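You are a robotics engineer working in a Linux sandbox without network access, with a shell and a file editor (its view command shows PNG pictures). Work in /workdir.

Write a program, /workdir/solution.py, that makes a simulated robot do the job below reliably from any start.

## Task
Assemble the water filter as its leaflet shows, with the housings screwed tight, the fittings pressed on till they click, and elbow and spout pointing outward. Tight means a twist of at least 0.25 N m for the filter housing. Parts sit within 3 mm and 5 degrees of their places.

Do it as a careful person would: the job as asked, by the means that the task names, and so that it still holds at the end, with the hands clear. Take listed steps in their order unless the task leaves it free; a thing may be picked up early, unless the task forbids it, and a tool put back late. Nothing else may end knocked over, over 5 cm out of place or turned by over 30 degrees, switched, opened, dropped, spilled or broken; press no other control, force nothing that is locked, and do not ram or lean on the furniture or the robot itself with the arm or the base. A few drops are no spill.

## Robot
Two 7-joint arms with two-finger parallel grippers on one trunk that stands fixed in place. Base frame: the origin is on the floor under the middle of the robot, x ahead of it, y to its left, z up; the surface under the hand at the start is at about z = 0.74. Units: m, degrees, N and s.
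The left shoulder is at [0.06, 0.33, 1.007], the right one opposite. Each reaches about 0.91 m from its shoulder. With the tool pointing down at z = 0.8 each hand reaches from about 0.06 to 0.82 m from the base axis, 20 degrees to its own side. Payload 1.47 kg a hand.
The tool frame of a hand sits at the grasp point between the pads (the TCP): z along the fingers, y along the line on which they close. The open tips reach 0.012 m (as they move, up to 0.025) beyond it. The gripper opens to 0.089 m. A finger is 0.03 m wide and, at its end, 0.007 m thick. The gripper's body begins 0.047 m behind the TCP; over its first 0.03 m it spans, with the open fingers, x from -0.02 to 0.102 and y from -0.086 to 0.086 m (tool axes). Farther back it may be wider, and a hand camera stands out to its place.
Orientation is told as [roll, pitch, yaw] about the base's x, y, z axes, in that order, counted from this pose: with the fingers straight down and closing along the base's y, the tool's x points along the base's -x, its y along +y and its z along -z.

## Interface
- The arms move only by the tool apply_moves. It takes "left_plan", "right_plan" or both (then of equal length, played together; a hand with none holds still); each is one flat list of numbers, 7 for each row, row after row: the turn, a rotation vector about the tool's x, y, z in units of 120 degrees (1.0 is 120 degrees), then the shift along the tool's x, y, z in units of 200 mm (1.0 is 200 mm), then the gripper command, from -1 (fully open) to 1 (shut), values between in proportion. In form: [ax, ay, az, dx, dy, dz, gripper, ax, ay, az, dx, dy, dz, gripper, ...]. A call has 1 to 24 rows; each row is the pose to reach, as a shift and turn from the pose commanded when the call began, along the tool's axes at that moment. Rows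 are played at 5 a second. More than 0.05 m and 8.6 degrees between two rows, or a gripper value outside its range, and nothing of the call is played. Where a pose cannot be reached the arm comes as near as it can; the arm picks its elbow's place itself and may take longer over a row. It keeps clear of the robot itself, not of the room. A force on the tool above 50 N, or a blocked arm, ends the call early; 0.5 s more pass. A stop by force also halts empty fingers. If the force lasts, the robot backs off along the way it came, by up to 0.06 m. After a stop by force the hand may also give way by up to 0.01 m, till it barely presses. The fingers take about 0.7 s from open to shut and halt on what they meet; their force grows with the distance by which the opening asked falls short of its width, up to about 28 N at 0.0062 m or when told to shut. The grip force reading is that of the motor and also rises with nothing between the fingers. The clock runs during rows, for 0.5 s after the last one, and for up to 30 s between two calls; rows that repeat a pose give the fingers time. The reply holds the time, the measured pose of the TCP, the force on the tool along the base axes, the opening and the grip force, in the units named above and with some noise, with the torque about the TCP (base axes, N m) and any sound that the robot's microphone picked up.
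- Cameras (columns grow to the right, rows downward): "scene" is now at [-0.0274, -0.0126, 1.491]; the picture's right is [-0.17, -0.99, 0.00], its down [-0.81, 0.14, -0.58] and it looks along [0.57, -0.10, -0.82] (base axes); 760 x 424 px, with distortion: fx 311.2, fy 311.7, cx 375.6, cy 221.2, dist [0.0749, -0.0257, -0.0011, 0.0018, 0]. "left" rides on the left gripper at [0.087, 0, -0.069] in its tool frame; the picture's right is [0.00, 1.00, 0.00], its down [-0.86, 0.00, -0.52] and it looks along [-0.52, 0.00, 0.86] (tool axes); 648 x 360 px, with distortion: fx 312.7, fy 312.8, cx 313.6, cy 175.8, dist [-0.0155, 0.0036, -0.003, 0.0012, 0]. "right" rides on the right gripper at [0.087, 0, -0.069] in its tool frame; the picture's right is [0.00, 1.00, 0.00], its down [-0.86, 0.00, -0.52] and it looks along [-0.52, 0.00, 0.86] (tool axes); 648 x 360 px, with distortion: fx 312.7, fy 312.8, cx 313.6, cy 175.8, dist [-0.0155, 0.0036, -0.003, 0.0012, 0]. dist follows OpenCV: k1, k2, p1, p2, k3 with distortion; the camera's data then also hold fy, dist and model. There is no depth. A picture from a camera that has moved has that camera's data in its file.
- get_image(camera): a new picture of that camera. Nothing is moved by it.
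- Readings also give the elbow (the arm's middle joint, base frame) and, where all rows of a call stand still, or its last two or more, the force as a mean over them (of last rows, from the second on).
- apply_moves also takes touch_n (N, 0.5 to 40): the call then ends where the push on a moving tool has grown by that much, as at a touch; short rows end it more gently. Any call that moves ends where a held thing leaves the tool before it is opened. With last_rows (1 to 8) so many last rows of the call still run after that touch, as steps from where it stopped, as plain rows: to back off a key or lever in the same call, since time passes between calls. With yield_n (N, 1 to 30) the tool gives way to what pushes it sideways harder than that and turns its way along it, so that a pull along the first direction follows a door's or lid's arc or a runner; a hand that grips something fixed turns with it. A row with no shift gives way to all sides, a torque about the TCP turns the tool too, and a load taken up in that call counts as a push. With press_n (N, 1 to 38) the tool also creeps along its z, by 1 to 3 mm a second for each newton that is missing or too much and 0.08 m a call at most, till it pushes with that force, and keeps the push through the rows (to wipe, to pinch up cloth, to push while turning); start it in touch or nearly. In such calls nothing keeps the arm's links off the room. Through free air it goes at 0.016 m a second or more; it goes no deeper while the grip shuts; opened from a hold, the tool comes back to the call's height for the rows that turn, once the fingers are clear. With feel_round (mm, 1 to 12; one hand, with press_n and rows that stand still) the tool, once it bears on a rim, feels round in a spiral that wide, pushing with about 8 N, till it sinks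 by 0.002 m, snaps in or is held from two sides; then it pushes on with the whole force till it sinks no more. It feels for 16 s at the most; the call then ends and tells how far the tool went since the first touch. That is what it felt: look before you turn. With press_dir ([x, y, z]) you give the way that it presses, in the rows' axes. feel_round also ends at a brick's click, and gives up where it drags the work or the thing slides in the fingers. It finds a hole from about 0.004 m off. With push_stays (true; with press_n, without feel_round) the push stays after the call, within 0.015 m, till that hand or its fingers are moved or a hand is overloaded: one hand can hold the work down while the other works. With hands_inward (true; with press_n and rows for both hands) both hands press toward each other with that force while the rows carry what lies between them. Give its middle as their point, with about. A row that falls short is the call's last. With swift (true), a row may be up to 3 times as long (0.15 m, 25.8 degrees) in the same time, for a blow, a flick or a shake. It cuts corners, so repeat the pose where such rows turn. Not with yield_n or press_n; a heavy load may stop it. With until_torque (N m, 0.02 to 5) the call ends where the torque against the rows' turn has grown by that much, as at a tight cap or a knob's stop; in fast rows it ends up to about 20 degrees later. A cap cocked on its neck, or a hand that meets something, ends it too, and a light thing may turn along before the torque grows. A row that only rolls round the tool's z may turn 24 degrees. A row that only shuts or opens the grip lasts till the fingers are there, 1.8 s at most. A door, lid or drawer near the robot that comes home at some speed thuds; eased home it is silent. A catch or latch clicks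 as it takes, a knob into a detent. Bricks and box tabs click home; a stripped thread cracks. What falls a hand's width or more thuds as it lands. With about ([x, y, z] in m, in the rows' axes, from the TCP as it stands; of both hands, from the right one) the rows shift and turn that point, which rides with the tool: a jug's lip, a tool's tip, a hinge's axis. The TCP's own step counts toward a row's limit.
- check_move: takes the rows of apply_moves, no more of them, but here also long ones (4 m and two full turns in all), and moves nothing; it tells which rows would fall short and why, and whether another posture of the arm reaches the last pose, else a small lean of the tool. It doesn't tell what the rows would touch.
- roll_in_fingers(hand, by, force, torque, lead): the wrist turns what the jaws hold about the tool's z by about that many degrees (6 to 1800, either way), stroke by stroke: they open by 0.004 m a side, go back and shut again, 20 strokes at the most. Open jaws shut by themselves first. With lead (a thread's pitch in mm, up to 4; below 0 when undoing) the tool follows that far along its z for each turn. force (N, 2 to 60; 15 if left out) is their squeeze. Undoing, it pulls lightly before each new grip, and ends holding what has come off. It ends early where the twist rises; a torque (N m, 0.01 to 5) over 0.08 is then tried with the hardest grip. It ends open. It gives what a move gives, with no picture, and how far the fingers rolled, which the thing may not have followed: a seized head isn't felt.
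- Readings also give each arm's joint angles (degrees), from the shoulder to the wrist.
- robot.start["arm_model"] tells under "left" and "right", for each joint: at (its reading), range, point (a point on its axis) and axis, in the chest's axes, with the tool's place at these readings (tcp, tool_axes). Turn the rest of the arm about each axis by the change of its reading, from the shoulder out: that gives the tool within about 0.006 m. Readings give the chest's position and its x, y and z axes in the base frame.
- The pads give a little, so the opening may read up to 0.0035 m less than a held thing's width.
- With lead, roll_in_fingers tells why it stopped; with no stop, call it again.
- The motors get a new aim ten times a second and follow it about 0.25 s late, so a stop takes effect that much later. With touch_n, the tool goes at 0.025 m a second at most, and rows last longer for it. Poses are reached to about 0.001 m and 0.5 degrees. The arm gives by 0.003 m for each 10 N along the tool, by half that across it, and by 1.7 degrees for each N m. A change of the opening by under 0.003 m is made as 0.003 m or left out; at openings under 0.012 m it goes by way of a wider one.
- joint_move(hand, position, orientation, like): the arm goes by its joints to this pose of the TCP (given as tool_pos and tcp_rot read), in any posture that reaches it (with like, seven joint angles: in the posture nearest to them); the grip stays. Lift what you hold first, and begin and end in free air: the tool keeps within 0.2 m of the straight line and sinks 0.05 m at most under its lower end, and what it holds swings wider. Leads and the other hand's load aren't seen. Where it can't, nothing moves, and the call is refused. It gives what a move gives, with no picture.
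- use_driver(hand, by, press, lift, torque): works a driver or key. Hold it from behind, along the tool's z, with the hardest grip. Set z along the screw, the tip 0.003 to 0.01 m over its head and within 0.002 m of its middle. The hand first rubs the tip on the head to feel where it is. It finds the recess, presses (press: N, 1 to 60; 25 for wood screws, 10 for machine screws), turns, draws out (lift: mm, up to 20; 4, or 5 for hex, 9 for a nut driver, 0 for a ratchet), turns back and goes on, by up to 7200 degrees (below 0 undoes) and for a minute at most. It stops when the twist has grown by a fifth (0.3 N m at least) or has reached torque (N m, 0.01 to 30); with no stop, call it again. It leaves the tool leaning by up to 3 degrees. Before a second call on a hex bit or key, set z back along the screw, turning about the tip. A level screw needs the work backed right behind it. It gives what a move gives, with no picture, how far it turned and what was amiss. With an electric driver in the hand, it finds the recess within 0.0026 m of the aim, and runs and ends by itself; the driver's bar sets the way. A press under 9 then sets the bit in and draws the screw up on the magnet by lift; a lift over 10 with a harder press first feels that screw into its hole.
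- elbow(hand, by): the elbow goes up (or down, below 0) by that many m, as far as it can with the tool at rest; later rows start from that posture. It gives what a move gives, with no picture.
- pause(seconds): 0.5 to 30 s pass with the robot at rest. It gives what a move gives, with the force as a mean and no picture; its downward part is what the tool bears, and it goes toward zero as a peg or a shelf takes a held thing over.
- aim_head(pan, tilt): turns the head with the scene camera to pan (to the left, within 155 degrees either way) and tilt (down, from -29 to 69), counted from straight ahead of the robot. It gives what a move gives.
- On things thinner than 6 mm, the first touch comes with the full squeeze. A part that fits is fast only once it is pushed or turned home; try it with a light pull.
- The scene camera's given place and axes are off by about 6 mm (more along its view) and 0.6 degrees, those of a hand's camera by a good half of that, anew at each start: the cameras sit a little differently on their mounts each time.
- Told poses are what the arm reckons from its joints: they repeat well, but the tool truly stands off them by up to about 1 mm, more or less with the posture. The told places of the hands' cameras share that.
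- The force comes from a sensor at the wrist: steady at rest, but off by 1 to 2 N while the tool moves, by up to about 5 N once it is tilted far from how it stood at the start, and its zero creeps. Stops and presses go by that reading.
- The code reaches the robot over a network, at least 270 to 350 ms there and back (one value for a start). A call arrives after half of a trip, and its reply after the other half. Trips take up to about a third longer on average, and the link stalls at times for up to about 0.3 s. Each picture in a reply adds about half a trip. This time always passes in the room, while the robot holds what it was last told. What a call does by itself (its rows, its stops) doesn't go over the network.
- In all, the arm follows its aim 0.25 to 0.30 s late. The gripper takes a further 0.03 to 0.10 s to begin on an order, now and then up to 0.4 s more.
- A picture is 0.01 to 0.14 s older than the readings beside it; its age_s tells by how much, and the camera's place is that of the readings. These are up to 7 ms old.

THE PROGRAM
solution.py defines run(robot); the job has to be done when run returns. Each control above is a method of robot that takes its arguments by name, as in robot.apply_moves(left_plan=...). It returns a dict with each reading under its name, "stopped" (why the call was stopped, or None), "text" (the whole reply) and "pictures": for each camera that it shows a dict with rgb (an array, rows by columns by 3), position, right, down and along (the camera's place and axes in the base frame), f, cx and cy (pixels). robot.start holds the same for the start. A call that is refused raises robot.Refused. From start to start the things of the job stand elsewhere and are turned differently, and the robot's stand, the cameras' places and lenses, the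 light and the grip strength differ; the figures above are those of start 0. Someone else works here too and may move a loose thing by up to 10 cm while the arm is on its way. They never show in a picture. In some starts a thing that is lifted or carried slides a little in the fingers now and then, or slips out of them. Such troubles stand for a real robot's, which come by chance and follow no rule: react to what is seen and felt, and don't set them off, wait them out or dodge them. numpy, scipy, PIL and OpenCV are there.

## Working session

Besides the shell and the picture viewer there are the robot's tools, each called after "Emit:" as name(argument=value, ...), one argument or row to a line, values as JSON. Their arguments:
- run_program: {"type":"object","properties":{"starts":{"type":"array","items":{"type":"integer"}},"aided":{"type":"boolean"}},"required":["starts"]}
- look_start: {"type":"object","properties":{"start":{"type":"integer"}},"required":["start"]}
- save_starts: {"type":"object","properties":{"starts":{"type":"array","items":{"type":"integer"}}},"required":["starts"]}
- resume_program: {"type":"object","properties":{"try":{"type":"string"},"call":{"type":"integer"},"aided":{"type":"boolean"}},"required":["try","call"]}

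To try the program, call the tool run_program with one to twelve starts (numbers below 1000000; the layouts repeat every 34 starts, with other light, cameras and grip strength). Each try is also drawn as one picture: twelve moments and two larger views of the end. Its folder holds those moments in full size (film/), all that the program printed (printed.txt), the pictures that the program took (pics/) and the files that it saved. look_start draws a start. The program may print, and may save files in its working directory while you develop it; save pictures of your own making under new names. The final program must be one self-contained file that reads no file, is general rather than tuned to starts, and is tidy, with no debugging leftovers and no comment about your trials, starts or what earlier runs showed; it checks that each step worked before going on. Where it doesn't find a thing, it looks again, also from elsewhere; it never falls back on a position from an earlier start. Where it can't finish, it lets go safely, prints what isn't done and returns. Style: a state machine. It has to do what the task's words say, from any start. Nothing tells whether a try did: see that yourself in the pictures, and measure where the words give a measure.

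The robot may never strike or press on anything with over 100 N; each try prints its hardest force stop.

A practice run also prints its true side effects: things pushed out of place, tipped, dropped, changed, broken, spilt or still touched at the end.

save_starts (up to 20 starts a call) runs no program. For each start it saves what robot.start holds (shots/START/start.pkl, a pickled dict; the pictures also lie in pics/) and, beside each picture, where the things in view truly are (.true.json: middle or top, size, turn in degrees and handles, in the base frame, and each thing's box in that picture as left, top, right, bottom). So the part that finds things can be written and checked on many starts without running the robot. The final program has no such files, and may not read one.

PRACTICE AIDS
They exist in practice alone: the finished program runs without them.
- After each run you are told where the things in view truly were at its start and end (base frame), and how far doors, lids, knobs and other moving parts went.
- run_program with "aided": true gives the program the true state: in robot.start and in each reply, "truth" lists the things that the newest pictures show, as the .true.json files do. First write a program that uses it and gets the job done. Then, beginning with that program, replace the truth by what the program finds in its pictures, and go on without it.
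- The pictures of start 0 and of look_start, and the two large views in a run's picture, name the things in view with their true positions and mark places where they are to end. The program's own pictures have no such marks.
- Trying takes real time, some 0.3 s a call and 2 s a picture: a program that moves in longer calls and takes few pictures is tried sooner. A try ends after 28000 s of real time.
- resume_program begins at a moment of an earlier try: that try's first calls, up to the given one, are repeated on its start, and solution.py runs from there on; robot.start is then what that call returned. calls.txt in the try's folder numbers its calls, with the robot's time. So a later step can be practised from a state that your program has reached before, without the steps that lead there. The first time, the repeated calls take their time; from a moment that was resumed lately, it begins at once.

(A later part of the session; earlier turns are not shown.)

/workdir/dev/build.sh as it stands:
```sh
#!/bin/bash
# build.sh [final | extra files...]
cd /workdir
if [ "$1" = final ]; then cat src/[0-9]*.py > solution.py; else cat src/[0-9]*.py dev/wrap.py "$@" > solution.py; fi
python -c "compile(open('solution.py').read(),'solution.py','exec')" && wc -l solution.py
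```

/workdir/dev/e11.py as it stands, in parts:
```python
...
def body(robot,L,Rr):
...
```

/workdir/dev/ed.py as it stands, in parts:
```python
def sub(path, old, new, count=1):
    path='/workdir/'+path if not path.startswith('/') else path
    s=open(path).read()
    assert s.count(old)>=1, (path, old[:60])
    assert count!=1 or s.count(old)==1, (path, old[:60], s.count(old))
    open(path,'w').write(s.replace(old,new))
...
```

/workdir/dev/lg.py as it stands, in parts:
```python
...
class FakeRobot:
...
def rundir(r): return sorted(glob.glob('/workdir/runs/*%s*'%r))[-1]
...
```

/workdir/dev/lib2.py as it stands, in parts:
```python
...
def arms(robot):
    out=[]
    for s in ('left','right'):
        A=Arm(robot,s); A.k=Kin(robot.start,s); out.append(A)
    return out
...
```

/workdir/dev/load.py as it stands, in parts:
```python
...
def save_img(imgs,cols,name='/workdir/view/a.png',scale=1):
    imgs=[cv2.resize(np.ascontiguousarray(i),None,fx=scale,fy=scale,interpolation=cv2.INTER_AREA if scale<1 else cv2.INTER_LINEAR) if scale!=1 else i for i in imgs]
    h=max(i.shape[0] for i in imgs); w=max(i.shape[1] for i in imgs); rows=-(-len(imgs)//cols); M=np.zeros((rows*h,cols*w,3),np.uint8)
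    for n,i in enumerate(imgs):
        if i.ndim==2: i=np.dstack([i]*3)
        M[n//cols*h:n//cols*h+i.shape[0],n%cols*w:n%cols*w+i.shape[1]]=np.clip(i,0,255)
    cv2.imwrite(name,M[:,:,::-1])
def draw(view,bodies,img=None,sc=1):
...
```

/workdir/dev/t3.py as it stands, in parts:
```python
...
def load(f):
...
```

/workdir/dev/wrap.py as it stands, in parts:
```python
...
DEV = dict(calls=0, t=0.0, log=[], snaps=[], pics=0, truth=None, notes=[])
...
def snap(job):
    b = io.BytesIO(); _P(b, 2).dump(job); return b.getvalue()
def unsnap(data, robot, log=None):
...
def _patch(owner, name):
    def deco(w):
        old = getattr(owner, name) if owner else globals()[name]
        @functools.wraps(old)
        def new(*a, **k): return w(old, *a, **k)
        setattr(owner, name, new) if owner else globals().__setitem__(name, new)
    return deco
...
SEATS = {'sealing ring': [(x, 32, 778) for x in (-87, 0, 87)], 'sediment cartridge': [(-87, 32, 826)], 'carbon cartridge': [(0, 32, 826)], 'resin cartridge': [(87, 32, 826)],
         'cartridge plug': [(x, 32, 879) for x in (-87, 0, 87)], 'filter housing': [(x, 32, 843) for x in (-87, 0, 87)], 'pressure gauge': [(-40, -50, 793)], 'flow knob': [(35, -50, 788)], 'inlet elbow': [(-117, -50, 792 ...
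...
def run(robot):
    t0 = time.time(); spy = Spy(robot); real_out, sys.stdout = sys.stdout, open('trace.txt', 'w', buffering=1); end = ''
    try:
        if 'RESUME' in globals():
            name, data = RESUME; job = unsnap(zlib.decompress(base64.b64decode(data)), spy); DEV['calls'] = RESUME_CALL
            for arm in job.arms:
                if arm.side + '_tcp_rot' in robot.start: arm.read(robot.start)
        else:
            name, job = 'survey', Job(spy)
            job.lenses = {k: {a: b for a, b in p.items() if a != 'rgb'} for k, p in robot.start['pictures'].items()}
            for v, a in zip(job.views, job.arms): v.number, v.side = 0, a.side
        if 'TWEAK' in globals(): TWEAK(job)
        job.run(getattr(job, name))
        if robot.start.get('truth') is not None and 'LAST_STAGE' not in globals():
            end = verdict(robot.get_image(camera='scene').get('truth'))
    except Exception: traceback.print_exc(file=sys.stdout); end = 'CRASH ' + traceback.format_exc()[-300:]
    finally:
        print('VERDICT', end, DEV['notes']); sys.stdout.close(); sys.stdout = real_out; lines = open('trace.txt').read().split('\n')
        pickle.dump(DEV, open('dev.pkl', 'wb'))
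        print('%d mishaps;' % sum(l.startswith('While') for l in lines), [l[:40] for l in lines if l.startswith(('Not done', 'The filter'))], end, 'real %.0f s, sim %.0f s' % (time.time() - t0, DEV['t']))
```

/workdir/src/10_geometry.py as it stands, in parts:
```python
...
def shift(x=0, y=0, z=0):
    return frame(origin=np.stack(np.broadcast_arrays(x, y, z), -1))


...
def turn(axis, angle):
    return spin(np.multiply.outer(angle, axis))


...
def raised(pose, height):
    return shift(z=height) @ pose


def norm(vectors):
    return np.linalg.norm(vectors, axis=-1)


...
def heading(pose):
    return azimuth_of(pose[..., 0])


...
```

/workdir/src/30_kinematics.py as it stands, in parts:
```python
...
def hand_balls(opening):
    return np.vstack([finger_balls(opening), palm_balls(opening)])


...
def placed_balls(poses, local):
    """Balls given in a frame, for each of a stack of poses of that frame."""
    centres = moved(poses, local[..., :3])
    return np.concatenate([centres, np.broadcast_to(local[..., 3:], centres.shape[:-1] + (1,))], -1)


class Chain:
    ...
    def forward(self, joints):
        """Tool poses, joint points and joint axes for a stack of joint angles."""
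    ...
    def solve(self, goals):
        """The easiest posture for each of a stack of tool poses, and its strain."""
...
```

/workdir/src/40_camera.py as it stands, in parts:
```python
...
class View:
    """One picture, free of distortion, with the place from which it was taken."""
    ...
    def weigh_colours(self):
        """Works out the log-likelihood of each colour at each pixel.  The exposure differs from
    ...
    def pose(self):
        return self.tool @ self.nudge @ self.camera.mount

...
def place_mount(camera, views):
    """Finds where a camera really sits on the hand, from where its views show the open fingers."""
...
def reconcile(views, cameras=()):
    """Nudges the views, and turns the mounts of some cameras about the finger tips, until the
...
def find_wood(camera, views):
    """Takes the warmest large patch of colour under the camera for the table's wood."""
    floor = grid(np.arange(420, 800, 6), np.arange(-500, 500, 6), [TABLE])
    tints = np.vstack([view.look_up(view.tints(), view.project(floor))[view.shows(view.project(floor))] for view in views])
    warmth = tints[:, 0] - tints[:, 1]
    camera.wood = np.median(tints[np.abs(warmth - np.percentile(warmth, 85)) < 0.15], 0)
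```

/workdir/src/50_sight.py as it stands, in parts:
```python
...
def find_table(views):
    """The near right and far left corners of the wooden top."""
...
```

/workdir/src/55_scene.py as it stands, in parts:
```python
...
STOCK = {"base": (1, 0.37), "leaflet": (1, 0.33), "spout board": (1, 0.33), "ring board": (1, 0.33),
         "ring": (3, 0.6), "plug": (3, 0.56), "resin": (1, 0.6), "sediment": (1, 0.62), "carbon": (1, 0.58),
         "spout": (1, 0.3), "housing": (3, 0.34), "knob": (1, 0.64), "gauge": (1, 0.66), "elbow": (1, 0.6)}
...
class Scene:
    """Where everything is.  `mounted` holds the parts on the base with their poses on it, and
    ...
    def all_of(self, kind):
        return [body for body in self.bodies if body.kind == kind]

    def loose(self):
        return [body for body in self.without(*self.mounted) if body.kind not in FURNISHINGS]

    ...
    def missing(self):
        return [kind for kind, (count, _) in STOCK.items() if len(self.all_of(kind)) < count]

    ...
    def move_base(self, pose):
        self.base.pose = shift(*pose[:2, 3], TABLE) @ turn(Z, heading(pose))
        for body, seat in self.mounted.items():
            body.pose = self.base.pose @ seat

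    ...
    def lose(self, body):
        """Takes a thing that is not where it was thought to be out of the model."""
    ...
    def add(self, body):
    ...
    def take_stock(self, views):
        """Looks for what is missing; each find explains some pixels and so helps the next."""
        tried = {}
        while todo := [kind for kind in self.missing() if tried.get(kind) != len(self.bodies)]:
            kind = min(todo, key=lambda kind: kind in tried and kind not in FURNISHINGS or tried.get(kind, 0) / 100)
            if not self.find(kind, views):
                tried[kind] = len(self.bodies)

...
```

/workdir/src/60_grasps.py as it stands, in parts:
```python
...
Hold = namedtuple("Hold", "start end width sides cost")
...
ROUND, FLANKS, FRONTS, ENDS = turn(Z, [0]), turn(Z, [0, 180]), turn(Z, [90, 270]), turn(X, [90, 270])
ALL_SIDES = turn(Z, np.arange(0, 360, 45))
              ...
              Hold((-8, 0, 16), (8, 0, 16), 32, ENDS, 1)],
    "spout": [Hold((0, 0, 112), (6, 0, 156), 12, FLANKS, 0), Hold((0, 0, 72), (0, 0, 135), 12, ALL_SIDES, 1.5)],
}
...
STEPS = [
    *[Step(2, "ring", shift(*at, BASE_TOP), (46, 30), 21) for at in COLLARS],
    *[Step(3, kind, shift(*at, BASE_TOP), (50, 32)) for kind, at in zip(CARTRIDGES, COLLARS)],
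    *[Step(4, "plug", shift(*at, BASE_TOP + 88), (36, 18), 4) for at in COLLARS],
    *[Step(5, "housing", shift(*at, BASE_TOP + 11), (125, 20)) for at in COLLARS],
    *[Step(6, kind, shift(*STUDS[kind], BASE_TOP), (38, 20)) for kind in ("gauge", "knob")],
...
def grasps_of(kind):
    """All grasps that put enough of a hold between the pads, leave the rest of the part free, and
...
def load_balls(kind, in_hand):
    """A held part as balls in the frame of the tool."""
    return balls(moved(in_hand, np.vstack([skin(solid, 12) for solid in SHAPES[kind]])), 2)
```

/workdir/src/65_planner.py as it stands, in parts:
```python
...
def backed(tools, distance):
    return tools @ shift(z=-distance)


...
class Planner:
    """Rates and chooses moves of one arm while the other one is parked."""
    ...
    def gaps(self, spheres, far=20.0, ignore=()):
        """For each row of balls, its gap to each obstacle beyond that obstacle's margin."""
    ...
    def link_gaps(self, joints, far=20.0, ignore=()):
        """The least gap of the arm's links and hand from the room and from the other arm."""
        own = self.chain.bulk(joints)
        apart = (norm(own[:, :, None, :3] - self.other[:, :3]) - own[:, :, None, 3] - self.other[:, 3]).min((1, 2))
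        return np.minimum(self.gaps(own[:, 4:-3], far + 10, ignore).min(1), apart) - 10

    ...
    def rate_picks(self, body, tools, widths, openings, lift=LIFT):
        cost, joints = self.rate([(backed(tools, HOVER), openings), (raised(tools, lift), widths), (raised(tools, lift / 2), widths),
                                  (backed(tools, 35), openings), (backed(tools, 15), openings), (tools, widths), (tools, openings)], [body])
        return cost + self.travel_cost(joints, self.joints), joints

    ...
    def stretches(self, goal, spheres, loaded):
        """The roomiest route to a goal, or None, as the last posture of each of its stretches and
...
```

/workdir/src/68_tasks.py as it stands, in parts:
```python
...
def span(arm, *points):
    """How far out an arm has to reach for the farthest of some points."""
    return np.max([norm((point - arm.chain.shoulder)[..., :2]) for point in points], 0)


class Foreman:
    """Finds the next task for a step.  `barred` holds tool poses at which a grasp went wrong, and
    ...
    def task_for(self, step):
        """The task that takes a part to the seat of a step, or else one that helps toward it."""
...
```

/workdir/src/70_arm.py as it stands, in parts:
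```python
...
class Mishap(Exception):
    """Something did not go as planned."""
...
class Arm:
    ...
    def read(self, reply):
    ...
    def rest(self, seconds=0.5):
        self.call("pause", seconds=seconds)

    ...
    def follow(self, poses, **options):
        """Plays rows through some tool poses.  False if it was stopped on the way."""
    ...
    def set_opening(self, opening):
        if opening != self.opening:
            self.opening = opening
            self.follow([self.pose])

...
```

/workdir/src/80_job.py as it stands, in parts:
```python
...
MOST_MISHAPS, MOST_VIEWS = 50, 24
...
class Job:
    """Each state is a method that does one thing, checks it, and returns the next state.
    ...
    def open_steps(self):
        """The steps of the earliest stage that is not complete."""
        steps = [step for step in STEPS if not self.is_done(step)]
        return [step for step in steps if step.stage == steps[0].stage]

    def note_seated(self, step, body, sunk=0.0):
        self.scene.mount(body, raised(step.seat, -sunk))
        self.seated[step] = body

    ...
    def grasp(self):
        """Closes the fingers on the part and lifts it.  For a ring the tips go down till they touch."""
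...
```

```bash
cd /workdir && cat dev/load.py; ls runs/028_start206/pics | head -30 | tr '\n' ' '; cat runs/028_start206/pics/851_right.json | tr -d ' \n' | cut -c1-700; echo; sed -n 1,75p src/40_camera.py
```

```text
import glob,pickle,time,os,sys
import numpy as np
np.set_printoptions(precision=1,suppress=True,linewidth=170)
for _f in sorted(glob.glob('/workdir/src/[0-9]*.py')): exec(compile(open(_f).read(),_f,'exec'))
KIND={'filter base':'base','sealing ring':'ring','sediment cartridge':'sediment','carbon cartridge':'carbon','resin cartridge':'resin','cartridge plug':'plug','filter housing':'housing','inlet elbow':'elbow','pressure gauge':'gauge','flow knob':'knob','filter spout':'spout'}
def surveys(): return sorted(glob.glob('/workdir/runs/*/survey.pkl'),key=sid)
def sid(f): return int(f.split('start')[1].split('/')[0])
def raw_survey(f):
    d=pickle.load(open(f,'rb')); s=d['start']
    cams={k:Camera(s['pictures'][k]) for k in ('left','right')}
    views=[View(cams[k],s['pictures'][k],1000*s[k+'_grip_width']) for k in cams]
    views+=[View(cams[k],p['pictures'][k],1000*r[k+'_grip_width']) for k,r,p in d['views']]
    return s,cams,views
def prep(f):
    s,cams,views=raw_survey(f); c=f[:-4]+'_cal2.pkl'
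    if not os.path.exists(c):
        for cam in cams.values(): place_mount(cam,[v for v in views if v.camera is cam])
        reconcile(views,list(cams.values())); pickle.dump(({k:v.mount for k,v in cams.items()},[v.nudge for v in views]),open(c,'wb'))
    M,N=pickle.load(open(c,'rb'))
    for k in cams: cams[k].mount=M[k]; find_wood(cams[k],[v for v in views if v.camera is cams[k]])
    for v,n in zip(views,N): v.nudge=n; v.weigh_colours()
    return s,cams,views
def truth_bodies(truth):
    out=[]
    for t in truth:
        k=KIND.get(t['name'])
        if not k: continue
        b=Body(k,np.eye(4)); R=turn(Z,t['yaw'])@turn(Y,t['tilt'] if t['tilt']>8 else 0)
        b.pose=frame(origin=1000*np.array(t['centre']))@R@frame(origin=-b.middle); b.t=t; out.append(b)
    return out
def save_img(imgs,cols,name='/workdir/view/a.png',scale=1):
    imgs=[cv2.resize(np.ascontiguousarray(i),None,fx=scale,fy=scale,interpolation=cv2.INTER_AREA if scale<1 else cv2.INTER_LINEAR) if scale!=1 else i for i in imgs]
    h=max(i.shape[0] for i in imgs); w=max(i.shape[1] for i in imgs); rows=-(-len(imgs)//cols); M=np.zeros((rows*h,cols*w,3),np.uint8)
    for n,i in enumerate(imgs):
        if i.ndim==2: i=np.dstack([i]*3)
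        M[n//cols*h:n//cols*h+i.shape[0],n%cols*w:n%cols*w+i.shape[1]]=np.clip(i,0,255)
    cv2.imwrite(name,M[:,:,::-1])
def draw(view,bodies,img=None,sc=1):
    img=cv2.resize(view.rgb,None,fx=sc,fy=sc,interpolation=cv2.INTER_CUBIC) if img is None else img
    for b in bodies:
        eye=point_of(inverse(b.pose),view.eye)
        P=moved(b.pose,np.vstack([outline(s,eye,3)[0] for s in b.solids]))
        keep=~b.hides(view.eye,P)&~view.fingers.hides(view.eye,P)
        for u in (view.project(P[keep])+0.5)*sc-0.5:
            if abs(u).max()<5000: cv2.circle(img,(int(round(u[0])),int(round(u[1]))),1 if sc>2 else 0,(255,0,255),-1)
    return img
def crops(views,centre,reach,bodies=(),n=6,size=160):
    c=[]
    for v in views:
        u=v.project(centre[None])[0]
        if v.shows(u,5) and not v.fingers.hides(v.eye,centre[None])[0]: c.append((norm(centre-v.eye),v,u))
    out=[]
    for d,v,u in sorted(c,key=lambda c:c[0])[:n]:
        k=size/(2.4*reach*312/d); M=np.array([[k,0,size/2-k*u[0]],[0,k,size/2-k*u[1]]])
        im=cv2.warpAffine(v.rgb,M,(size,size),flags=cv2.INTER_CUBIC)
        for b in bodies:
            eye=point_of(inverse(b.pose),v.eye); P=moved(b.pose,np.vstack([outline(s,eye,b.reach/7)[0] for s in b.solids])); P=P[~b.hides(v.eye,P)]
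            for w in v.project(P)*k+M[:,2]:
                if abs(w).max()<5000: cv2.circle(im,(int(round(w[0])),int(round(w[1]))),1,(255,0,255),-1)
        out.append(im)
    return out+[np.zeros((size,size,3),np.uint8)]*(n-len(out))
000_left.json 000_left.png 000_right.json 000_right.png 000_scene.json 000_scene.png 005_left.json 005_left.png 009_left.json 009_left.png 013_left.json 013_left.png 016_left.json 016_left.png 020_left.json 020_left.png 026_right.json 026_right.png 030_right.json 030_right.png 033_right.json 033_right.png 037_right.json 037_right.png 041_right.json 041_right.png 046_left.json 046_left.png 050_left.json 050_left.png {"position":[0.5349,-0.1205,1.0966],"right":[0.7077,0.7065,-0.0006],"down":[0.5714,-0.5717,0.5887],"along":[0.4157,-0.4169,-0.8083],"f":312.7,"cx":313.6,"cy":175.8,"fy":312.8,"dist":[-0.0155,0.0036,-0.003,0.0012,0],"model":"radial","age_s":0.116}



# --------------------------------------------------------------------------------------------
# Pictures
# --------------------------------------------------------------------------------------------

# Each colour as log(R/G), log(B/G) and log(G), counted from the table's wood: mean, then spread.
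COLOURS = {
    "wood": ((0.0, 0.0, -0.03), (0.04, 0.05, 0.2)),
    "teal": ((-0.395, 0.49, -0.42), (0.035, 0.04, 0.26)),
    "white": ((-0.275, 0.44, 0.33), (0.03, 0.045, 0.24)),
    "black": ((-0.21, 0.47, -1.36), (0.07, 0.08, 0.27)),
    "grey": ((-0.255, 0.44, -0.14), (0.05, 0.06, 0.27)),
    "orange": ((0.29, -0.52, -0.43), (0.09, 0.12, 0.32)),
    "red": ((0.79, 0.36, -1.0), (0.16, 0.08, 0.3)),
    "green": ((-1.02, -0.32, -0.08), (0.15, 0.11, 0.24)),
    "blue": ((-0.59, 0.95, -0.45), (0.17, 0.13, 0.34)),
    "glass on teal": ((-0.47, 0.65, -0.36), (0.06, 0.06, 0.22)),
    "glass on wood": ((-0.33, 0.49, -0.23), (0.09, 0.11, 0.17)),
}


# Edges of a finger that stand out against the table, counted from the middle of its tip's inner edge.
FINGER_EDGES = np.array([[(15.3, 7.2, -17.8), (15.3, 7.2, -5.3)], [(15.3, 6.2, -3.8), (15.3, 3.2, -3.8)],
                         [(11.0, 0.2, -2.8), (-12.0, 0.2, -2.8)], [(-15.0, 0.2, -8.8), (-15.0, 0.2, -25.8)]])


class Camera:
    """A hand camera, with its true pose in the tool frame and the colour in which it sees the table."""

    def __init__(self, picture):
        self.matrix = np.array([[picture["f"], 0, picture["cx"]],
                                [0, picture.get("fy", picture["f"]), picture["cy"]], [0, 0, 1]])
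        self.height, self.width = picture["rgb"].shape[:2]
        self.maps = cv2.initUndistortRectifyMap(self.matrix, np.array(picture.get("dist", np.zeros(5)), float),
                                                None, self.matrix, (self.width, self.height), cv2.CV_32FC1)
        self.mount, self.wood = CAMERA_IN_TOOL, None


class View:
    """One picture, free of distortion, with the place from which it was taken."""

    def __init__(self, camera, picture, opening):
        self.camera, self.opening = camera, opening
        self.rgb = cv2.remap(picture["rgb"], *camera.maps, cv2.INTER_CUBIC, borderMode=cv2.BORDER_REPLICATE)
        axes = np.transpose([picture["right"], picture["down"], picture["along"]])
        self.tool = frame(Rotation.from_matrix(axes).as_matrix(), 1000 * np.array(picture["position"])) @ inverse(CAMERA_IN_TOOL)
        self.fingers, self.nudge = finger_body(self.tool, opening), np.eye(4)
        self.smooth = cv2.GaussianBlur(np.sqrt(self.rgb.astype(np.float32) + 8), (0, 0), 0.6)
        self.likeness, self.likeliest = {}, None

    def tints(self):
        red, green, blue = np.moveaxis(2 * np.log(self.smooth), -1, 0)
        return np.dstack([red - green, blue - green, green])

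    def weigh_colours(self):
        """Works out the log-likelihood of each colour at each pixel.  The exposure differs from
        picture to picture, so it is taken from the wood or the boards in view."""
        tints, gains = self.tints() - self.camera.wood, []
        for name in ("wood", "teal"):
            offsets = tints[::3, ::3].reshape(-1, 3) - COLOURS[name][0]
            gains.append(offsets[(norm(offsets[:, :2]) < 0.08) & (np.abs(offsets[:, 2]) < 0.6)])
        gains = np.vstack([gains[0], gains[1][::4], np.zeros((100, 3))])
        tints -= np.median(gains, 0).astype(np.float32)
        for name, (mean, spread) in COLOURS.items():
            distance = np.sum(((tints - np.float32(mean)) / np.float32(spread)) ** 2, -1)
            self.likeness[name] = (-5.5 * np.log1p(distance / 8) - np.sum(np.log(spread))).astype(np.float16)
        self.likeliest = np.max([np.float32(likeness) for likeness in self.likeness.values()], 0)

    @property
    def pose(self):
        return self.tool @ self.nudge @ self.camera.mount

    @property
    def eye(self):
```

```bash
cd /workdir && sed -n 1,215p src/50_sight.py; echo ......; sed -n 290,401p src/50_sight.py
```

```text
# --------------------------------------------------------------------------------------------
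# Finding things: a search over coloured regions, then a fit to the edges
# --------------------------------------------------------------------------------------------

PAINTS = ["elsewhere", "wood", "teal", "paper", "chrome", "glass", "white", "black", "grey", "orange", "red", "green", "blue"]
REST_TILTS = {"ring": (0,), "plug": (0, 42, 126, 180), "gauge": (0, 66, 90, 180), "knob": (0, 90, 180), "spout": (90,)}
SIDED = ("elbow", "spout", *FURNISHINGS)
FACING = ("leaflet", "ring board", "spout board")
CARTRIDGES = ("sediment", "carbon", "resin")
TWO_ENDED = ("ring", *CARTRIDGES)
TWO_FACED = {"base": 2, "plug": 0, "housing": 0}  # easily mistaken for themselves, turned about this axis


def nudged(poses, steps, pivots):
    """Poses shifted and turned about pivots by steps of (x, y, z, rotation vector)."""
    return frame(origin=pivots + steps[..., :3]) @ spin(steps[..., 3:]) @ frame(origin=-pivots) @ poses


def find_table(views):
    """The near right and far left corners of the wooden top."""
    xs, ys = np.arange(100, 1400, 5), np.arange(-1100, 1000, 5)
    floor, votes = grid(xs, ys, [TABLE]), 0
    for view in views:
        pixels = view.project(floor)
        wood = np.maximum(view.likeness["wood"], view.likeness["teal"] - 0.05) > np.maximum(view.likeliest - 0.1, 1)
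        seen = view.shows(pixels) & ~view.fingers.hides(view.eye, floor) & (norm(floor - view.eye) < 1000)
        votes = votes + seen * np.where(view.look_up(wood, pixels), 1, -0.7)
    wood = ndimage.binary_opening(votes.reshape(len(xs), len(ys)) > 0.9, iterations=2)
    corners = []
    for places, counts, size in zip((xs, ys), (wood.sum(1), wood.sum(0)), TABLE_SIZE):
        edge = np.convolve(np.minimum(counts, 30) - 8, np.ones(size // 5), "valid")
        corners.append(places[np.argmax(edge)] + np.array([0.0, size]))
    return np.transpose(corners)


def drawing(view, body, grow=0):
    """A body as the view would show it, in numbers of PAINTS."""
    def layer(solid):
        return max(solid.half) < 100, -norm(point_of(body.pose, solid.pose[:3, 3]) - view.eye)

    drawn = np.zeros(view.rgb.shape[:2], np.uint8)
    for solid in sorted(body.solids, key=layer):
        view.paint(drawn, moved(body.pose, hull(solid)), PAINTS.index(solid.colour), grow * (solid.colour != "teal"))
        if body.kind == "ring":
            view.paint(drawn, moved(body.pose @ solid.pose, circle(24) * (solid.bore - 1.5 * grow)), 0)
    return drawn


class Evidence:
    """How strongly the pixels of a view speak for each colour, beyond what known things explain."""

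    def __init__(self, view, table, bodies):
        self.view, self.maps = view, {}
        self.expected = np.zeros(view.rgb.shape[:2], np.uint8)
        view.paint(self.expected, grid(np.linspace(*table[:, 0], 30), np.linspace(*table[:, 1], 30), [TABLE]), 1)
        for body in sorted(bodies, key=lambda body: (body.kind not in FURNISHINGS, -norm(body.centre - view.eye))):
            drawn = drawing(view, body, 2)
            np.copyto(self.expected, drawn, where=drawn > 0)
        self.cover = self.expected > PAINTS.index("teal")
        self.blind = drawing(view, view.fingers, 3) > 0

    def likeness(self, colour):
        known = self.view.likeness
        if colour == "glass":
            return np.max([known["glass on teal"], known["glass on wood"], known["blue"]], 0).astype(np.float32)
        return known["white" if colour == "paper" else colour].astype(np.float32)

    def background(self):
        """The log-likelihood of each pixel if it shows what is expected there."""
        if "background" not in self.maps:
            anything = self.view.likeliest
            loose = {"elsewhere": 0.3, "paper": 1.5, "chrome": 0, "glass": 0}
            layers = [anything - loose[name] if name in loose else self.likeness(name) for name in PAINTS]
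            for name in ("paper", "white"):
                layers[PAINTS.index(name)] = np.maximum(self.likeness("white"), anything - 1.5)
            self.maps["background"] = np.take_along_axis(np.array(layers), self.expected[None], 0)[0]
        return self.maps["background"]

    def of(self, colour):
        """A map from -1 (this colour is not here) to 1 (it is here, and nothing known explains it)."""
        if colour not in self.maps:
            if colour == "chrome":
                odds = np.where((self.expected == 0) | self.cover, 0, np.clip(3 - self.background(), -0.4, 2))
            else:
                odds = self.likeness(colour) - np.maximum(self.background(), self.view.likeliest - 2.5)
            odds = np.clip(odds / 2.5, np.where(self.cover, -0.2, -0.5 if colour == "paper" else -1), 1)
            odds = cv2.GaussianBlur(np.where(self.blind, 0, odds).astype(np.float32), (0, 0), 0.8)
            odds[[0, -1]], odds[:, [0, -1]] = 0, 0
            self.maps[colour] = odds
        return self.maps[colour]


def probes(body, count):
    """Points spread over the outside of a body, by colour."""
    spread = {}
    for solid in (solid for solid in body.solids if solid.half[0] * max(solid.half) > 25):
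        points = skin(solid, body.reach / 14)
        spread.setdefault(solid.colour, []).append(points[body.gap(moved(body.pose, points)) > -0.05])
    spread = {colour: np.vstack(points) for colour, points in spread.items()}
    total = sum(np.sqrt(len(points)) for points in spread.values())
    return {colour: points[np.random.default_rng(0).permutation(len(points))[:int(count * np.sqrt(len(points)) / total)]]
            for colour, points in spread.items()}


def region_score(points, poses, evidence):
    """For each pose, the mean evidence under the probe points, summed over the views."""
    score = np.zeros(len(poses))
    for colour, local in points.items():
        placed = moved(poses, local).astype(np.float32)
        for item in evidence:
            score += item.view.look_up(item.of(colour), item.view.project(placed)).sum(1)
    return score / sum(map(len, points.values()))


def coloured_places(body, evidence, table, count):
    """Clouds of points in space at which the views agree on a body's main colour, best first."""
    step, colour = 5.0, body.solids[0].colour
    corner = np.r_[table[0] - 30, TABLE + 3]
    size = np.int32(np.r_[np.minimum(table[1], (1050, 800)) + 30 - corner[:2], 165] / step)
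    votes, seen = np.zeros((2, *size[::-1]), np.float32)
    for item in evidence:
        lens = item.view.camera.matrix @ inverse(item.view.pose)[:3]
        weight = np.float32(~item.blind * np.where(item.cover, 0.35, 1))
        layers = np.dstack([item.of(colour) * weight, weight])
        for level in range(size[2]):
            plane = lens @ np.transpose([(step, 0, 0, 0), (0, step, 0, 0), (*(corner + level * step * Z), 1)])
            warped = cv2.warpPerspective(layers, plane, size[:2], flags=cv2.INTER_LINEAR | cv2.WARP_INVERSE_MAP)
            warped[np.add.outer(plane[2, 1] * np.arange(size[1]), plane[2, 0] * np.arange(size[0])) + plane[2, 2] < 30] = 0
            votes[level] += warped[..., 0]
            seen[level] += warped[..., 1]
    agreement = (votes / (seen + 1.5)).T
    blur = np.sort(body.solids[0].half)[1] / 2.5 / step
    density, places = ndimage.gaussian_filter(np.maximum(agreement, 0) ** 2, blur, mode="constant"), []
    cells = np.argwhere(agreement > 0.1)
    while len(places) < count and len(cells):
        distance = norm(cells - cells[np.argmax(density[tuple(cells.T)])]) * step
        cloud = cells[distance < 0.8 * body.reach]
        cloud = cloud[agreement[tuple(cloud.T)] > 0.6 * agreement[tuple(cloud.T)].max()]
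        places.append(corner + step * cloud)
        cells = cells[distance > max(body.reach * 0.9, 30)]
    return places


def guesses(body, spots, rng, count, known):
    """Random poses of a body that put its first solid on one of the spots.  If the body is only
    free to lie flat, they are poses in which it can rest on the ground there."""
    rotation = turn(Z, rng.uniform(-1, 1, count) * (35 if body.kind in FACING else 180))
    if body.kind in FURNISHINGS:
        return frame(rotation[:, :3, :3], rng.choice(spots, count))
    askew = rng.random((2, count)) < 0.5 * body.freedom[2]
    lean = np.where(askew[0], np.degrees(np.arccos(rng.uniform(-1, 1, count))), rng.choice(REST_TILTS.get(body.kind, (0, 90, 90)), count))
    roll = np.where(askew[1], rng.uniform(0, 360, count), rng.choice((-90, 90), count))
    rotation = (rotation @ turn(Y, lean) @ turn(Z, roll))[:, :3, :3]
    anchors = rng.choice(skin(body.solids[0], body.reach / 10), count)
    poses = frame(rotation, rng.choice(spots, count) - np.einsum("nij,nj->ni", rotation, anchors))
    if body.freedom[2]:
        return poses
    lowest = moved(poses, np.vstack([hull(solid) for solid in body.solids]))[..., 2].min(1)
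    return raised(poses, ground_under(point_of(poses, body.middle), known) - lowest)


def distinct(body, poses, scores, count, apart):
    """The best of some poses that differ from each other in place or bearing."""
    marks = moved(poses, body.middle + body.reach * np.array([Z, -Z, X if body.kind in SIDED else 0 * X]))
    chosen, left = [], np.argsort(-scores)
    while len(left) and len(chosen) < count:
        chosen.append(left[0])
        left = left[norm(marks[left] - marks[left[0]]).max(1) > apart]
    return poses[chosen], scores[chosen]


def climb(body, poses, evidence, rng, points=90, start=0.25, end=0.012, tries=24):
    """Lets each pose wander toward better agreement with the coloured regions."""
    points = probes(body, points)
    scale = body.freedom * np.repeat([body.reach, 57], 3)
    for size in np.geomspace(start, end, 14):
        steps = rng.normal(size=(len(poses), tries, 6)) * scale * size * (rng.random((len(poses), tries, 6)) < 0.6)
        steps[:, 0] = 0
        variants = nudged(poses[:, None], steps, point_of(poses, body.middle)[:, None])
        lowest = moved(variants, np.vstack(list(points.values())))[..., 2].min(-1) - TABLE
        scores = region_score(points, variants.reshape(-1, 4, 4), evidence).reshape(lowest.shape)
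        scores -= 0.1 * np.maximum(-1 - lowest, 0) + 0.005 * np.maximum(lowest - 16, 0)
        if body.kind in FACING:
            scores -= np.abs(heading(variants)) > 35
        poses, scores = variants[np.arange(len(poses)), scores.argmax(1)], scores.max(1)
    return poses, scores


def outline_in_view(body, view, others):
    """The points of a body's outline that a view shows, their pixels and directions in the picture,
    and the zoom: close up, where a pixel is finer than the shapes are known, several count as one."""
    eye, grain = point_of(inverse(body.pose), view.eye), norm(body.centre - view.eye) / view.camera.matrix[0, 0]
    zoom = max(1, 0.65 / grain)
    pieces = [outline(solid, eye, 4 * grain * zoom) for solid in body.solids]
    local, ways = (np.vstack(part) for part in zip(*pieces))
    points = moved(body.pose, local)
    pixels = view.project(points)
    along = view.project(moved(body.pose, local + ways)) - pixels
    keep = view.shows(pixels, 4) & (norm(along) > 0.1) & (points[:, 2] > TABLE - 1)
    sight = unit(body.centre - view.eye)
    nearby = [other for other in others if norm(np.cross(sight, other.centre - view.eye)) < other.reach + 1.3 * body.reach]
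    for other in (body, view.fingers, *nearby):
        keep[keep] = ~other.hides(view.eye, points[keep])
    return local[keep], pixels[keep], unit(along[keep]), zoom


def edge_profiles(body, view, others, span):
    """The visible outline points of a body, their pixels and normals in the picture, and the
    strength of the edges found along these normals, in steps of half a pixel."""
    local, pixels, along, zoom = outline_in_view(body, view, others)
    if len(local) == 0:
        return None
    normals = along[:, ::-1] * (1, -1)
......
    """The body exactly on end, with its axis up or down, or None if nothing is there to carry it."""
    pose = turned_about(body.pose, swing(body.pose[:3, 2], end * Z), point_of(body.pose, body.solids[0].pose[:3, 3]))
    points = moved(pose, body.skin)
    rises = np.round(ground_under(points, others) - points[:, 2], 1)
    rises, votes = np.unique(rises[(np.abs(rises) < 16) & body.faces(-end)], return_counts=True)
    return body.at(raised(pose, rises[np.argmax(votes)]), FLAT) if len(rises) else None


def turned_over(body, axis=0):
    """A body's pose after half a turn about one of its axes through its middle."""
    return turned_about(body.pose, turn(body.pose[:3, axis], 180), body.centre)


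def socket_vote(knob, view, others):
    """The knob's ends differ only in the dark socket.  Over 0 if the end that a view shows is as
    the knob's pose has it, under 0 if it is the other one."""
    eye = point_of(inverse(knob.pose), view.eye) - knob.middle
    end = np.sign(eye[2])
    points = moved(knob.pose, knob.middle + 12.5 * end * Z + np.vstack([2 * circle(8), 9 * circle(16)]))
    pixels = view.project(points)
    if not view.shows(pixels).all() or any(other.hides(view.eye, points).any() for other in (view.fingers, *others)):
        return 0.0
    blue = view.look_up(view.rgb[..., 2], pixels)
    darkness = np.clip(blue[:8].min() / (np.median(blue[8:]) + 1) - 0.7, -0.2, 0.2)
    return end * darkness * max(abs(unit(eye)[2]) - 0.25, 0) * (400 / norm(eye)) ** 2


Sighting = namedtuple("Sighting", "merit match support body")


def sighting(body, evidence, others, spans=(5, 3, 2)):
    """Fits a body to the edges and tells how well it then agrees with the views."""
    spread = (6, 6, 6, 2, 2, 2) if body.kind in FURNISHINGS else np.repeat([3, np.clip(200 / body.reach, 4, 10)], 3)
    support = fit_edges(body, [item.view for item in evidence], others, body.freedom * spread, spans)
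    if body.kind == "knob" and sum(socket_vote(body, item.view, others) for item in evidence) < -0.01:
        body.pose = turned_over(body)
    match, total = colour_match(body, evidence)
    sunk = max(0, TABLE - 1.5 - body.bottom) if body.kind not in FURNISHINGS else 0
    merit = (total / max(len(evidence), 1) + 0.3) * support ** 1.5 * (1 if body.freedom[2] else 1.15) / (1 + 0.15 * sunk)
    return Sighting(merit, match, support, body)


def best_sighting(shape, poses, evidence, others):
    """The best fit that starts from one of these poses, from the same turned over, or on end."""
    def best(bodies, count=1, spans=(5, 3, 2)):
        return sorted((sighting(body, evidence, others, spans) for body in bodies if body), key=lambda one: -one.merit)[:count]

    kind = shape.kind
    found = best([shape.at(pose) for pose in poses], 3, (10, 5, 3) if kind in FURNISHINGS else (5, 3))
    first = found[0].body
    again = [one.body for one in found]
    if kind in TWO_FACED:
        again.append(shape.at(turned_over(first, TWO_FACED[kind])))
    if kind not in FURNISHINGS:
        again += [stood_up(first, end, others) for end in (1, -1) if end > 0 or kind not in TWO_ENDED]
    return best(again)[0]


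def clearness(view, body, others):
    """How well a view shows the place of a body: 1 for a free view from 400 mm."""
    marks = body.centre + 0.5 * body.reach * np.array([X, -X, Y, -Y, Z])
    framed = view.shows(view.project(marks)) & ~view.fingers.hides(view.eye, marks)
    hidden = np.any([other.hides(view.eye, marks) for other in others] or [False], 0)
    return np.mean(framed * np.where(hidden, 0.3, 1)) * (400 / max(norm(body.centre - view.eye), 330)) ** 2


def coverage(body, views, others):
    return sum(clearness(view, body, others) for view in views)


def best_views(evidence, body, others, count=5):
    worth = np.array([clearness(item.view, body, others) for item in evidence])
    return [evidence[number] for number in np.argsort(-worth)[:count] if worth[number] > 0.1]


def search_furnishing(body, evidence, table, known):
    """The likeliest sighting of one of the large things."""
    rng = np.random.default_rng(0)
    poses = guesses(body, grid(np.arange(table[0, 0], 1050, 10), np.arange(*table[:, 1], 10), [TABLE]), rng, 5000, known)
    poses, _ = distinct(body, poses, region_score(probes(body, 40), poses, evidence), 40, 0.5 * body.reach)
    poses, _ = distinct(body, *climb(body, poses, evidence, rng), 6, 0.5 * body.reach)
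    return best_sighting(body, climb(body, poses, evidence, rng, 900, 0.08, 0.005, 12)[0], evidence, known)


def search_place(kind, spots, evidence, known, former):
    """The likeliest sighting of a part at a cloud of points that have its colour.  In doubt, a
    part that was there before has stayed in its former pose."""
    rng, body = np.random.default_rng(0), Body(kind, np.eye(4))
    body.pose = frame(origin=spots.mean(0) - body.middle)
    evidence = best_views(evidence, body, known)
    if not evidence:
        return Sighting(0, 0, 0, body)
    starts = []
    for shape, count in ((body.at(body.pose, FLAT), 5), (body, 7)):
        poses = guesses(shape, spots, rng, 1800, known)
        poses, _ = distinct(shape, poses, region_score(probes(shape, 40), poses, evidence), 4 * count, 0.4 * body.reach)
        starts += list(distinct(shape, *climb(shape, poses, evidence, rng), count, 0.3 * body.reach)[0])
    found = best_sighting(body, starts, evidence, known)
    if former is not None and norm(point_of(former, body.middle) - found.body.centre) < 15:
        stayed = sighting(body.at(former), evidence, known)
        return stayed if stayed.merit > 0.75 * found.merit else found
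    return found


def search_holder(board, evidence, known):
    """The likeliest sighting of the spout standing in its holder."""
    body = Body("spout", board.pose @ SPOUT_HOLDER)
    evidence = best_views(evidence, body, [], 6)
    poses = body.pose @ turn(Z, np.arange(0, 360, 3))
    poses, _ = distinct(body, poses, region_score(probes(body, 300), poses, evidence), 5, 15)
    return max((sighting(Body("spout", pose, freedom=np.array([0.5, 0.5, 0.05, 0.3, 0.3, 1])), evidence, known)
                for pose in poses), key=lambda one: one.merit)
```

```bash
cd /workdir && cat > dev/from_pics.py <<'E'
# rebuild a job offline from the pictures of a final-build run
exec(open('/workdir/dev/lg.py').read())
import json
def picture(f):
    p=json.load(open(f[:-4]+'.json')); p['rgb']=np.ascontiguousarray(cv2.imread(f)[:,:,::-1]); return p
def offline_job(run,start):
    s=pickle.load(open('/workdir/shots/%d/start.pkl'%start,'rb')); job=Job(FakeRobot(s))
    fs=[f for f in sorted(glob.glob(rundir(run)+'/pics/*.png'),key=lambda f:int(f.split('/')[-1].split('_')[0])) if '000_' not in f]
    cam={a.side:a.camera for a in job.arms}
    def view(f,opening):
        v=View(cam[f.split('_')[-1][:-4]],picture(f),opening)
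        if v.camera.wood is not None: v.weigh_colours()
        return v
    job.views+=[view(f,88.9) for f in fs[:10]]
    for c in cam.values():
        own=[v for v in job.views if v.camera is c]; place_mount(c,own); find_wood(c,own)
    reconcile(job.views,list(cam.values()))
    for v in job.views: v.weigh_colours()
    job.scene=Scene(find_table(job.views)); job.foreman=Foreman(job.scene,job.arms); job.scene.take_stock(job.views)
    for a in job.arms: a.joints=a.parked
    return job,fs,view
E
cat > /tmp/a.py <<'E'
exec(open('/workdir/dev/from_pics.py').read())
job,fs,view=offline_job('028_start206',206); sc=job.scene
print(sc.missing(),sc.table)
sc.move_base(shift(668,6,740)@turn(Z,-2))
for st in STEPS[:-1]:
    b=[b for b in sc.loose() if b.kind==st.kind][0]; job.note_seated(st,b,6*(st.kind=='housing')); job.secured.add(b)
job.lose(sc.all_of('spout')[0])
late=[f for f in fs if int(f.split('/')[-1][:3])>=851]
views=[]
for i,f in enumerate(late):
    views.append(view(f,0))
    if i%3==2:
        t=time.time(); sc.take_stock(views); print(i,sc.missing(),[(np.round(x.body.centre),round(x.support,2),round(x.match,2)) for x in sc.faint['spout']],time.time()-t)
        if not sc.missing():
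            b=sc.all_of('spout')[0]; print(b.pose); break
for k in ('leaflet','spout board'): print(k,sc.all_of(k)[0].pose[:3,3],heading(sc.all_of(k)[0].pose))
save_img([draw(v,sc.all_of('spout')) for v in views[:6]],3)
job.views=[]; job.lenses={k:{a:b for a,b in p.items() if a!='rgb'} for k,p in job.robot.start['pictures'].items()}
r=job.robot; job.robot=None
for a in job.arms: a.robot=None
sc.faint.clear()
open('/tmp/j206.pkl','wb').write(snap(job))
E
export OMP_NUM_THREADS=1 OPENBLAS_NUM_THREADS=1; time python /tmp/a.py
```

```text
['plug'] [[ 500. -610.]
 [1290.  630.]]Traceback (most recent call last):
  File "/tmp/a.py", line 6, in <module>
    b=[b for b in sc.loose() if b.kind==st.kind][0]; job.note_seated(st,b,6*(st.kind=='housing')); job.secured.add(b)
      ~~~~~~~~~~~~~~~~~~~~~~~~~~~~~~~~~~~~~~~~~~^^^
IndexError: list index out of range

real	0m39.770s
user	0m40.160s
sys	0m0.497s
```

```bash
cd /workdir && sed -i 's/    b=\[b for b in sc.loose() if b.kind==st.kind\]\[0\];/    if not [b for b in sc.loose() if b.kind==st.kind]: sc.bodies.append(Body(st.kind,np.eye(4)))\n    b=[b for b in sc.loose() if b.kind==st.kind][0];/' /tmp/a.py && export OMP_NUM_THREADS=1 OPENBLAS_NUM_THREADS=1; time python /tmp/a.py
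```

```text
['plug'] [[ 500. -610.]
 [1290.  630.]]
2 ['spout'] [] 5.107027292251587
5 [] [] 2.138087034225464
[[   0.7    0.     0.7  805.8]
 [   0.7   -0.1   -0.7 -105.5]
 [   0.     1.    -0.   750.1]
 [   0.     0.     0.     1. ]]
leaflet [917.  -48.3 740. ] 0.8148048567107831
spout board [ 708.8 -294.7  740. ] 0.13897084822870717
real	0m44.557s
user	0m45.058s
sys	0m0.394s
```

```bash
cd /workdir && cat > /tmp/b.py <<'E'
exec(open('/workdir/dev/from_pics.py').read())
job=unsnap(open('/tmp/j206.pkl','rb').read(),None); sc=job.scene; F=job.foreman; st=STEPS[-1]; b=sc.all_of('spout')[0]
print(len(grasps_of('spout')), b.centre, [span(a,b.centre) for a in job.arms])
t=time.time(); k=F.task_for(st); print(k and (k.step,k.plan.cost),time.time()-t)
arm=job.arms[1]; P=Planner(sc,arm)
G=grasps_of('spout'); tools=np.array([b.pose@g.tool for g in G]); ok=(tools[:,2,2]<-0.4)&(np.abs(tools[:,2,1])<0.75)
print(ok.sum()); idx=np.flatnonzero(ok)
w=np.array([G[i].width for i in idx]); o=np.array([G[i].opening for i in idx])
c,j=P.rate_picks(b,tools[idx],w,o); print(np.isfinite(c).sum(), np.sort(c)[:5])
print('ik', np.isfinite(arm.chain.solve(tools[idx])[1]).sum(), 'gaps', (P.gaps(placed_balls(tools[idx],np.array([hand_balls(x) for x in o])),12,[b]).min(1)>0).sum())
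for i in idx[np.argsort(c)[:5]]: print(G[i].tool[:3,3],G[i].tool[:3,2],G[i].tool[:3,1],tools[i][:3,2])
E
python /tmp/b.py
```

```text
19152 [ 891.5 -144.9  747.2] [np.float64(957.624363760665), np.float64(851.6813524138146)]
None 3.8729798793792725
5202
0 [inf inf inf inf inf]
ik 516 gaps 51
[17.2 17.2 81.3] [-0.6 -0.6 -0.5] [-0.7  0.7  0. ] [-0.8 -0.  -0.6]
[17.2 17.2 81.3] [-0.6 -0.6 -0.5] [-0.7  0.7  0. ] [-0.8 -0.  -0.6]
[16.5 16.5 86.3] [-0.7 -0.7 -0.3] [-0.7  0.7  0. ] [-0.7 -0.2 -0.7]
[16.5 16.5 86.3] [-0.7 -0.7 -0.3] [-0.7  0.7  0. ] [-0.7 -0.2 -0.7]
[14.8 14.8 85.6] [-0.7 -0.7 -0.3] [-0.7  0.7  0. ] [-0.7 -0.2 -0.7]
```

```bash
cd /workdir && python - <<'E'
exec(open('dev/ed.py').read())
sub('src/60_grasps.py','''Hold((0, 0, 72), (0, 0, 135), 12, ALL_SIDES, 1.5)],''','''Hold((0, 0, 72), (0, 0, 135), 12, ALL_SIDES, 1.5),
              Hold((0, 0, 32), (0, 0, 72), 12, FRONTS, 2.5), Hold((0, 0, 0), (0, 0, 30), 20, FRONTS, 3)],''')
E
cat >> /tmp/b.py <<'E'
if k:
    print(k.goal[:3,3],k.plan.grasp.tool[:3,3],k.plan.pick.tool[:3,2]); b.pose=k.goal
    t=time.time(); k=F.task_for(st); print(k and (k.step and k.step.kind,k.plan.cost),time.time()-t); print(k.plan.grasp.tool[:3,3],k.plan.pick.tool[:3,2],k.plan.place.tool[:3,2])
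E
time python /tmp/b.py
```

```text
25072 [ 891.5 -144.9  747.2] [np.float64(957.624363760665), np.float64(851.6813524138146)]
None 5.030665874481201
7852
0 [inf inf inf inf inf]
ik 716 gaps 447
[17.2 17.2 81.3] [-0.6 -0.6 -0.5] [-0.7  0.7  0. ] [-0.8 -0.  -0.6]
[17.2 17.2 81.3] [-0.6 -0.6 -0.5] [-0.7  0.7  0. ] [-0.8 -0.  -0.6]
[16.5 16.5 86.3] [-0.7 -0.7 -0.3] [-0.7  0.7  0. ] [-0.7 -0.2 -0.7]
[16.5 16.5 86.3] [-0.7 -0.7 -0.3] [-0.7  0.7  0. ] [-0.7 -0.2 -0.7]
[14.8 14.8 85.6] [-0.7 -0.7 -0.3] [-0.7  0.7  0. ] [-0.7 -0.2 -0.7]
real	0m15.921s
user	0m16.194s
sys	0m0.215s
```

```bash
cd /workdir && sed -i '/^for i in idx/,$d' /tmp/b.py && cat >> /tmp/b.py <<'E'
T=tools[idx]; H=np.array([hand_balls(x) for x in o])
J,S=arm.chain.solve(T); g=P.gaps(placed_balls(T,H),12,[b]).min(1)
both=np.isfinite(S)&(g>0); print('both',both.sum())
for n in np.flatnonzero(both)[::max(1,both.sum()//12)]:
    t=T[n][None]; print(G[idx[n]].tool[:3,3],T[n][:3,2],'S %.1f g %.1f link %.1f'%(S[n],g[n],P.link_gaps(J[n][None])[0]),J[n],'hover S',arm.chain.solve(backed(t,60))[1],P.gaps(placed_balls(backed(t,60),H[n][None]),12,[b]).min(1),'lift',arm.chain.solve(raised(t,45))[1],P.gaps(placed_balls(raised(t,45),H[n][None]),12,[b]).min(1))
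for n in np.flatnonzero(g>0)[::40]: print('free',G[idx[n]].tool[:3,3],T[n][:3,2],T[n][:3,0],'%.1f'%S[n],norm(T[n][:3,3]-247*T[n][:3,2]-arm.chain.shoulder))
E
python /tmp/b.py
```

```text
25072 [ 891.5 -144.9  747.2] [np.float64(957.624363760665), np.float64(851.6813524138146)]
None 5.140655994415283
7852
0 [inf inf inf inf inf]
ik 716 gaps 447
both 0
free [ 0.  24.2 80. ] [-0.   0.1 -1. ] [ 0.7 -0.7 -0. ] inf 816.4921681930541
free [ 0.  24.9 94.5] [ 0.2 -0.1 -1. ] [ 0.7 -0.7  0.2] inf 789.8964787108088
free [ 0.  23.8 57. ] [ 0.2 -0.1 -1. ] [ 0.7 -0.7  0.2] inf 771.1931619470071
free [ 0.  22.5 64.2] [ 0.2 -0.1 -1. ] [ 0.7 -0.7  0.2] inf 774.6759503913979
free [ 0.  24.4  9.4] [-0.4  0.4 -0.8] [ 0.6 -0.6 -0.5] inf 847.807865726883
free [ 0.  21.8 -3. ] [-0.   0.1 -1. ] [ 0.7 -0.7 -0. ] inf 773.0555760223826
free [ 0.  25.   7.5] [ 0.2 -0.1 -1. ] [-0.7  0.7 -0.2] inf 748.6647837571691
free [ 0.  22.6  7.8] [-0.2  0.2 -1. ] [-0.7  0.7  0.3] inf 811.9498390873866
free [ 0.  21.8 22. ] [-0.   0.1 -1. ] [ 0.7 -0.7 -0. ] inf 785.4682828334376
free [ 0.  20.6  5.1] [ 0.2 -0.1 -1. ] [ 0.7 -0.7  0.2] inf 747.6765115268204
free [ 0.  18.8 22. ] [-0.   0.1 -1. ] [-0.7  0.7  0. ] inf 785.4759106237833
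free [ 0.  21.8 21.9] [-0.4  0.4 -0.8] [-0.6  0.6  0.5] inf 855.4877440550566
```

```bash
cd /workdir && cat > dev/drop.py <<'E'


# ======== practice only: parts are let fall on purpose, to try the recovery ========
CAP, REAL_CAP = 5000, 6000
_rng = np.random.default_rng(int(time.time() * 1000) % 2 ** 31)
DROPS = {STEPS[i] for i in (_rng.integers(0, 3), _rng.integers(3, 6), _rng.integers(6, 9), _rng.integers(9, 12), 12, 13, 14, 15)}
SKIPPED = set()
@_patch(Job, 'travel')
def _(old, job, arm, joints, opening=None):
    if DEV['snaps'][-1][0] != 'carry' or arm is not job.task.arm or job.task.step not in DROPS or not job.scene.held: return old(job, arm, joints, opening)
    if np.abs(arm.other.joints - arm.other.parked).max() > 25: old(job, arm.other, arm.other.parked)
    job.arm, job.way_out = arm, None
    st = Planner(job.scene, arm).stretches(joints, np.vstack([hand_balls(round(arm.width)), load_balls(job.scene.held.kind, job.in_hand)]), True)
    if st is None: return old(job, arm, joints, opening)
    DROPS.discard(job.task.step); nodes = [arm.joints] + [p for p, _ in st]
    way = np.vstack([np.linspace(a, b, 2 + int(np.abs(a - b).max() / 3))[1:] for a, b in zip(nodes, nodes[1:])])
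    tools = arm.chain.forward(way)[0]; far = np.r_[0, np.cumsum(norm(np.diff(tools[:, :3, 3], axis=0)))]; k = int(np.searchsorted(far, _rng.uniform(0, far[-1])))
    if k: arm.follow(tools[:k])
    print('DROP', job.scene.held.kind, 'at', arm.pose[:3, 3]); w = arm.width; arm.opening = round(w + 14)
    try: arm.follow(tools[k:k + 3])
    except Mishap: pass
    arm.rest(1); arm.set_opening(0); raise Mishap('DROPPED ' + job.scene.held.kind)
@_patch(Job, 'is_done')
def _(old, job, step): return step in SKIPPED or old(job, step)
@_patch(Job, 'straddle')
def _(old, job):
    job.secured.add(job.seated[next(filter(job.is_seated, job.open_steps()))]); return job.decide
@_patch(Job, 'give_up')
def _(old, job):
    nxt = old(job)
    if job.scene.held or job.mishaps >= MOST_MISHAPS or 'base' in job.scene.missing(): return nxt
    steps = job.open_steps(); note = 'FAIL %s missing %s snap %d' % ([s.kind for s in steps], job.scene.missing(), len(DEV['snaps']) - 1); print(note); DEV['notes'].append(note); SKIPPED.update(steps); job.rounds.clear()
    for kind in job.scene.missing(): STOCK[kind] = (len(job.scene.all_of(kind)), STOCK[kind][1])
    return job.decide
for _n in ('straddle', 'give_up'): getattr(Job, _n).__name__ = _n
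SEATS['filter housing'] = [(x, 32, 849) for x in (-87, 0, 87)]
E
cat >> dev/wrap.py <<'E'
E
sed -i "s/\[l\[:40\] for l in lines if l.startswith(('Not done', 'The filter'))\], end,/[l[:40] for l in lines if l.startswith(('Not done', 'The filter'))], [n for n in DEV['notes'] if n[:4] in ('FAIL', 'CAP')], end,/" dev/wrap.py && dev/build.sh dev/drop.py
```

```text
2737 solution.py
```

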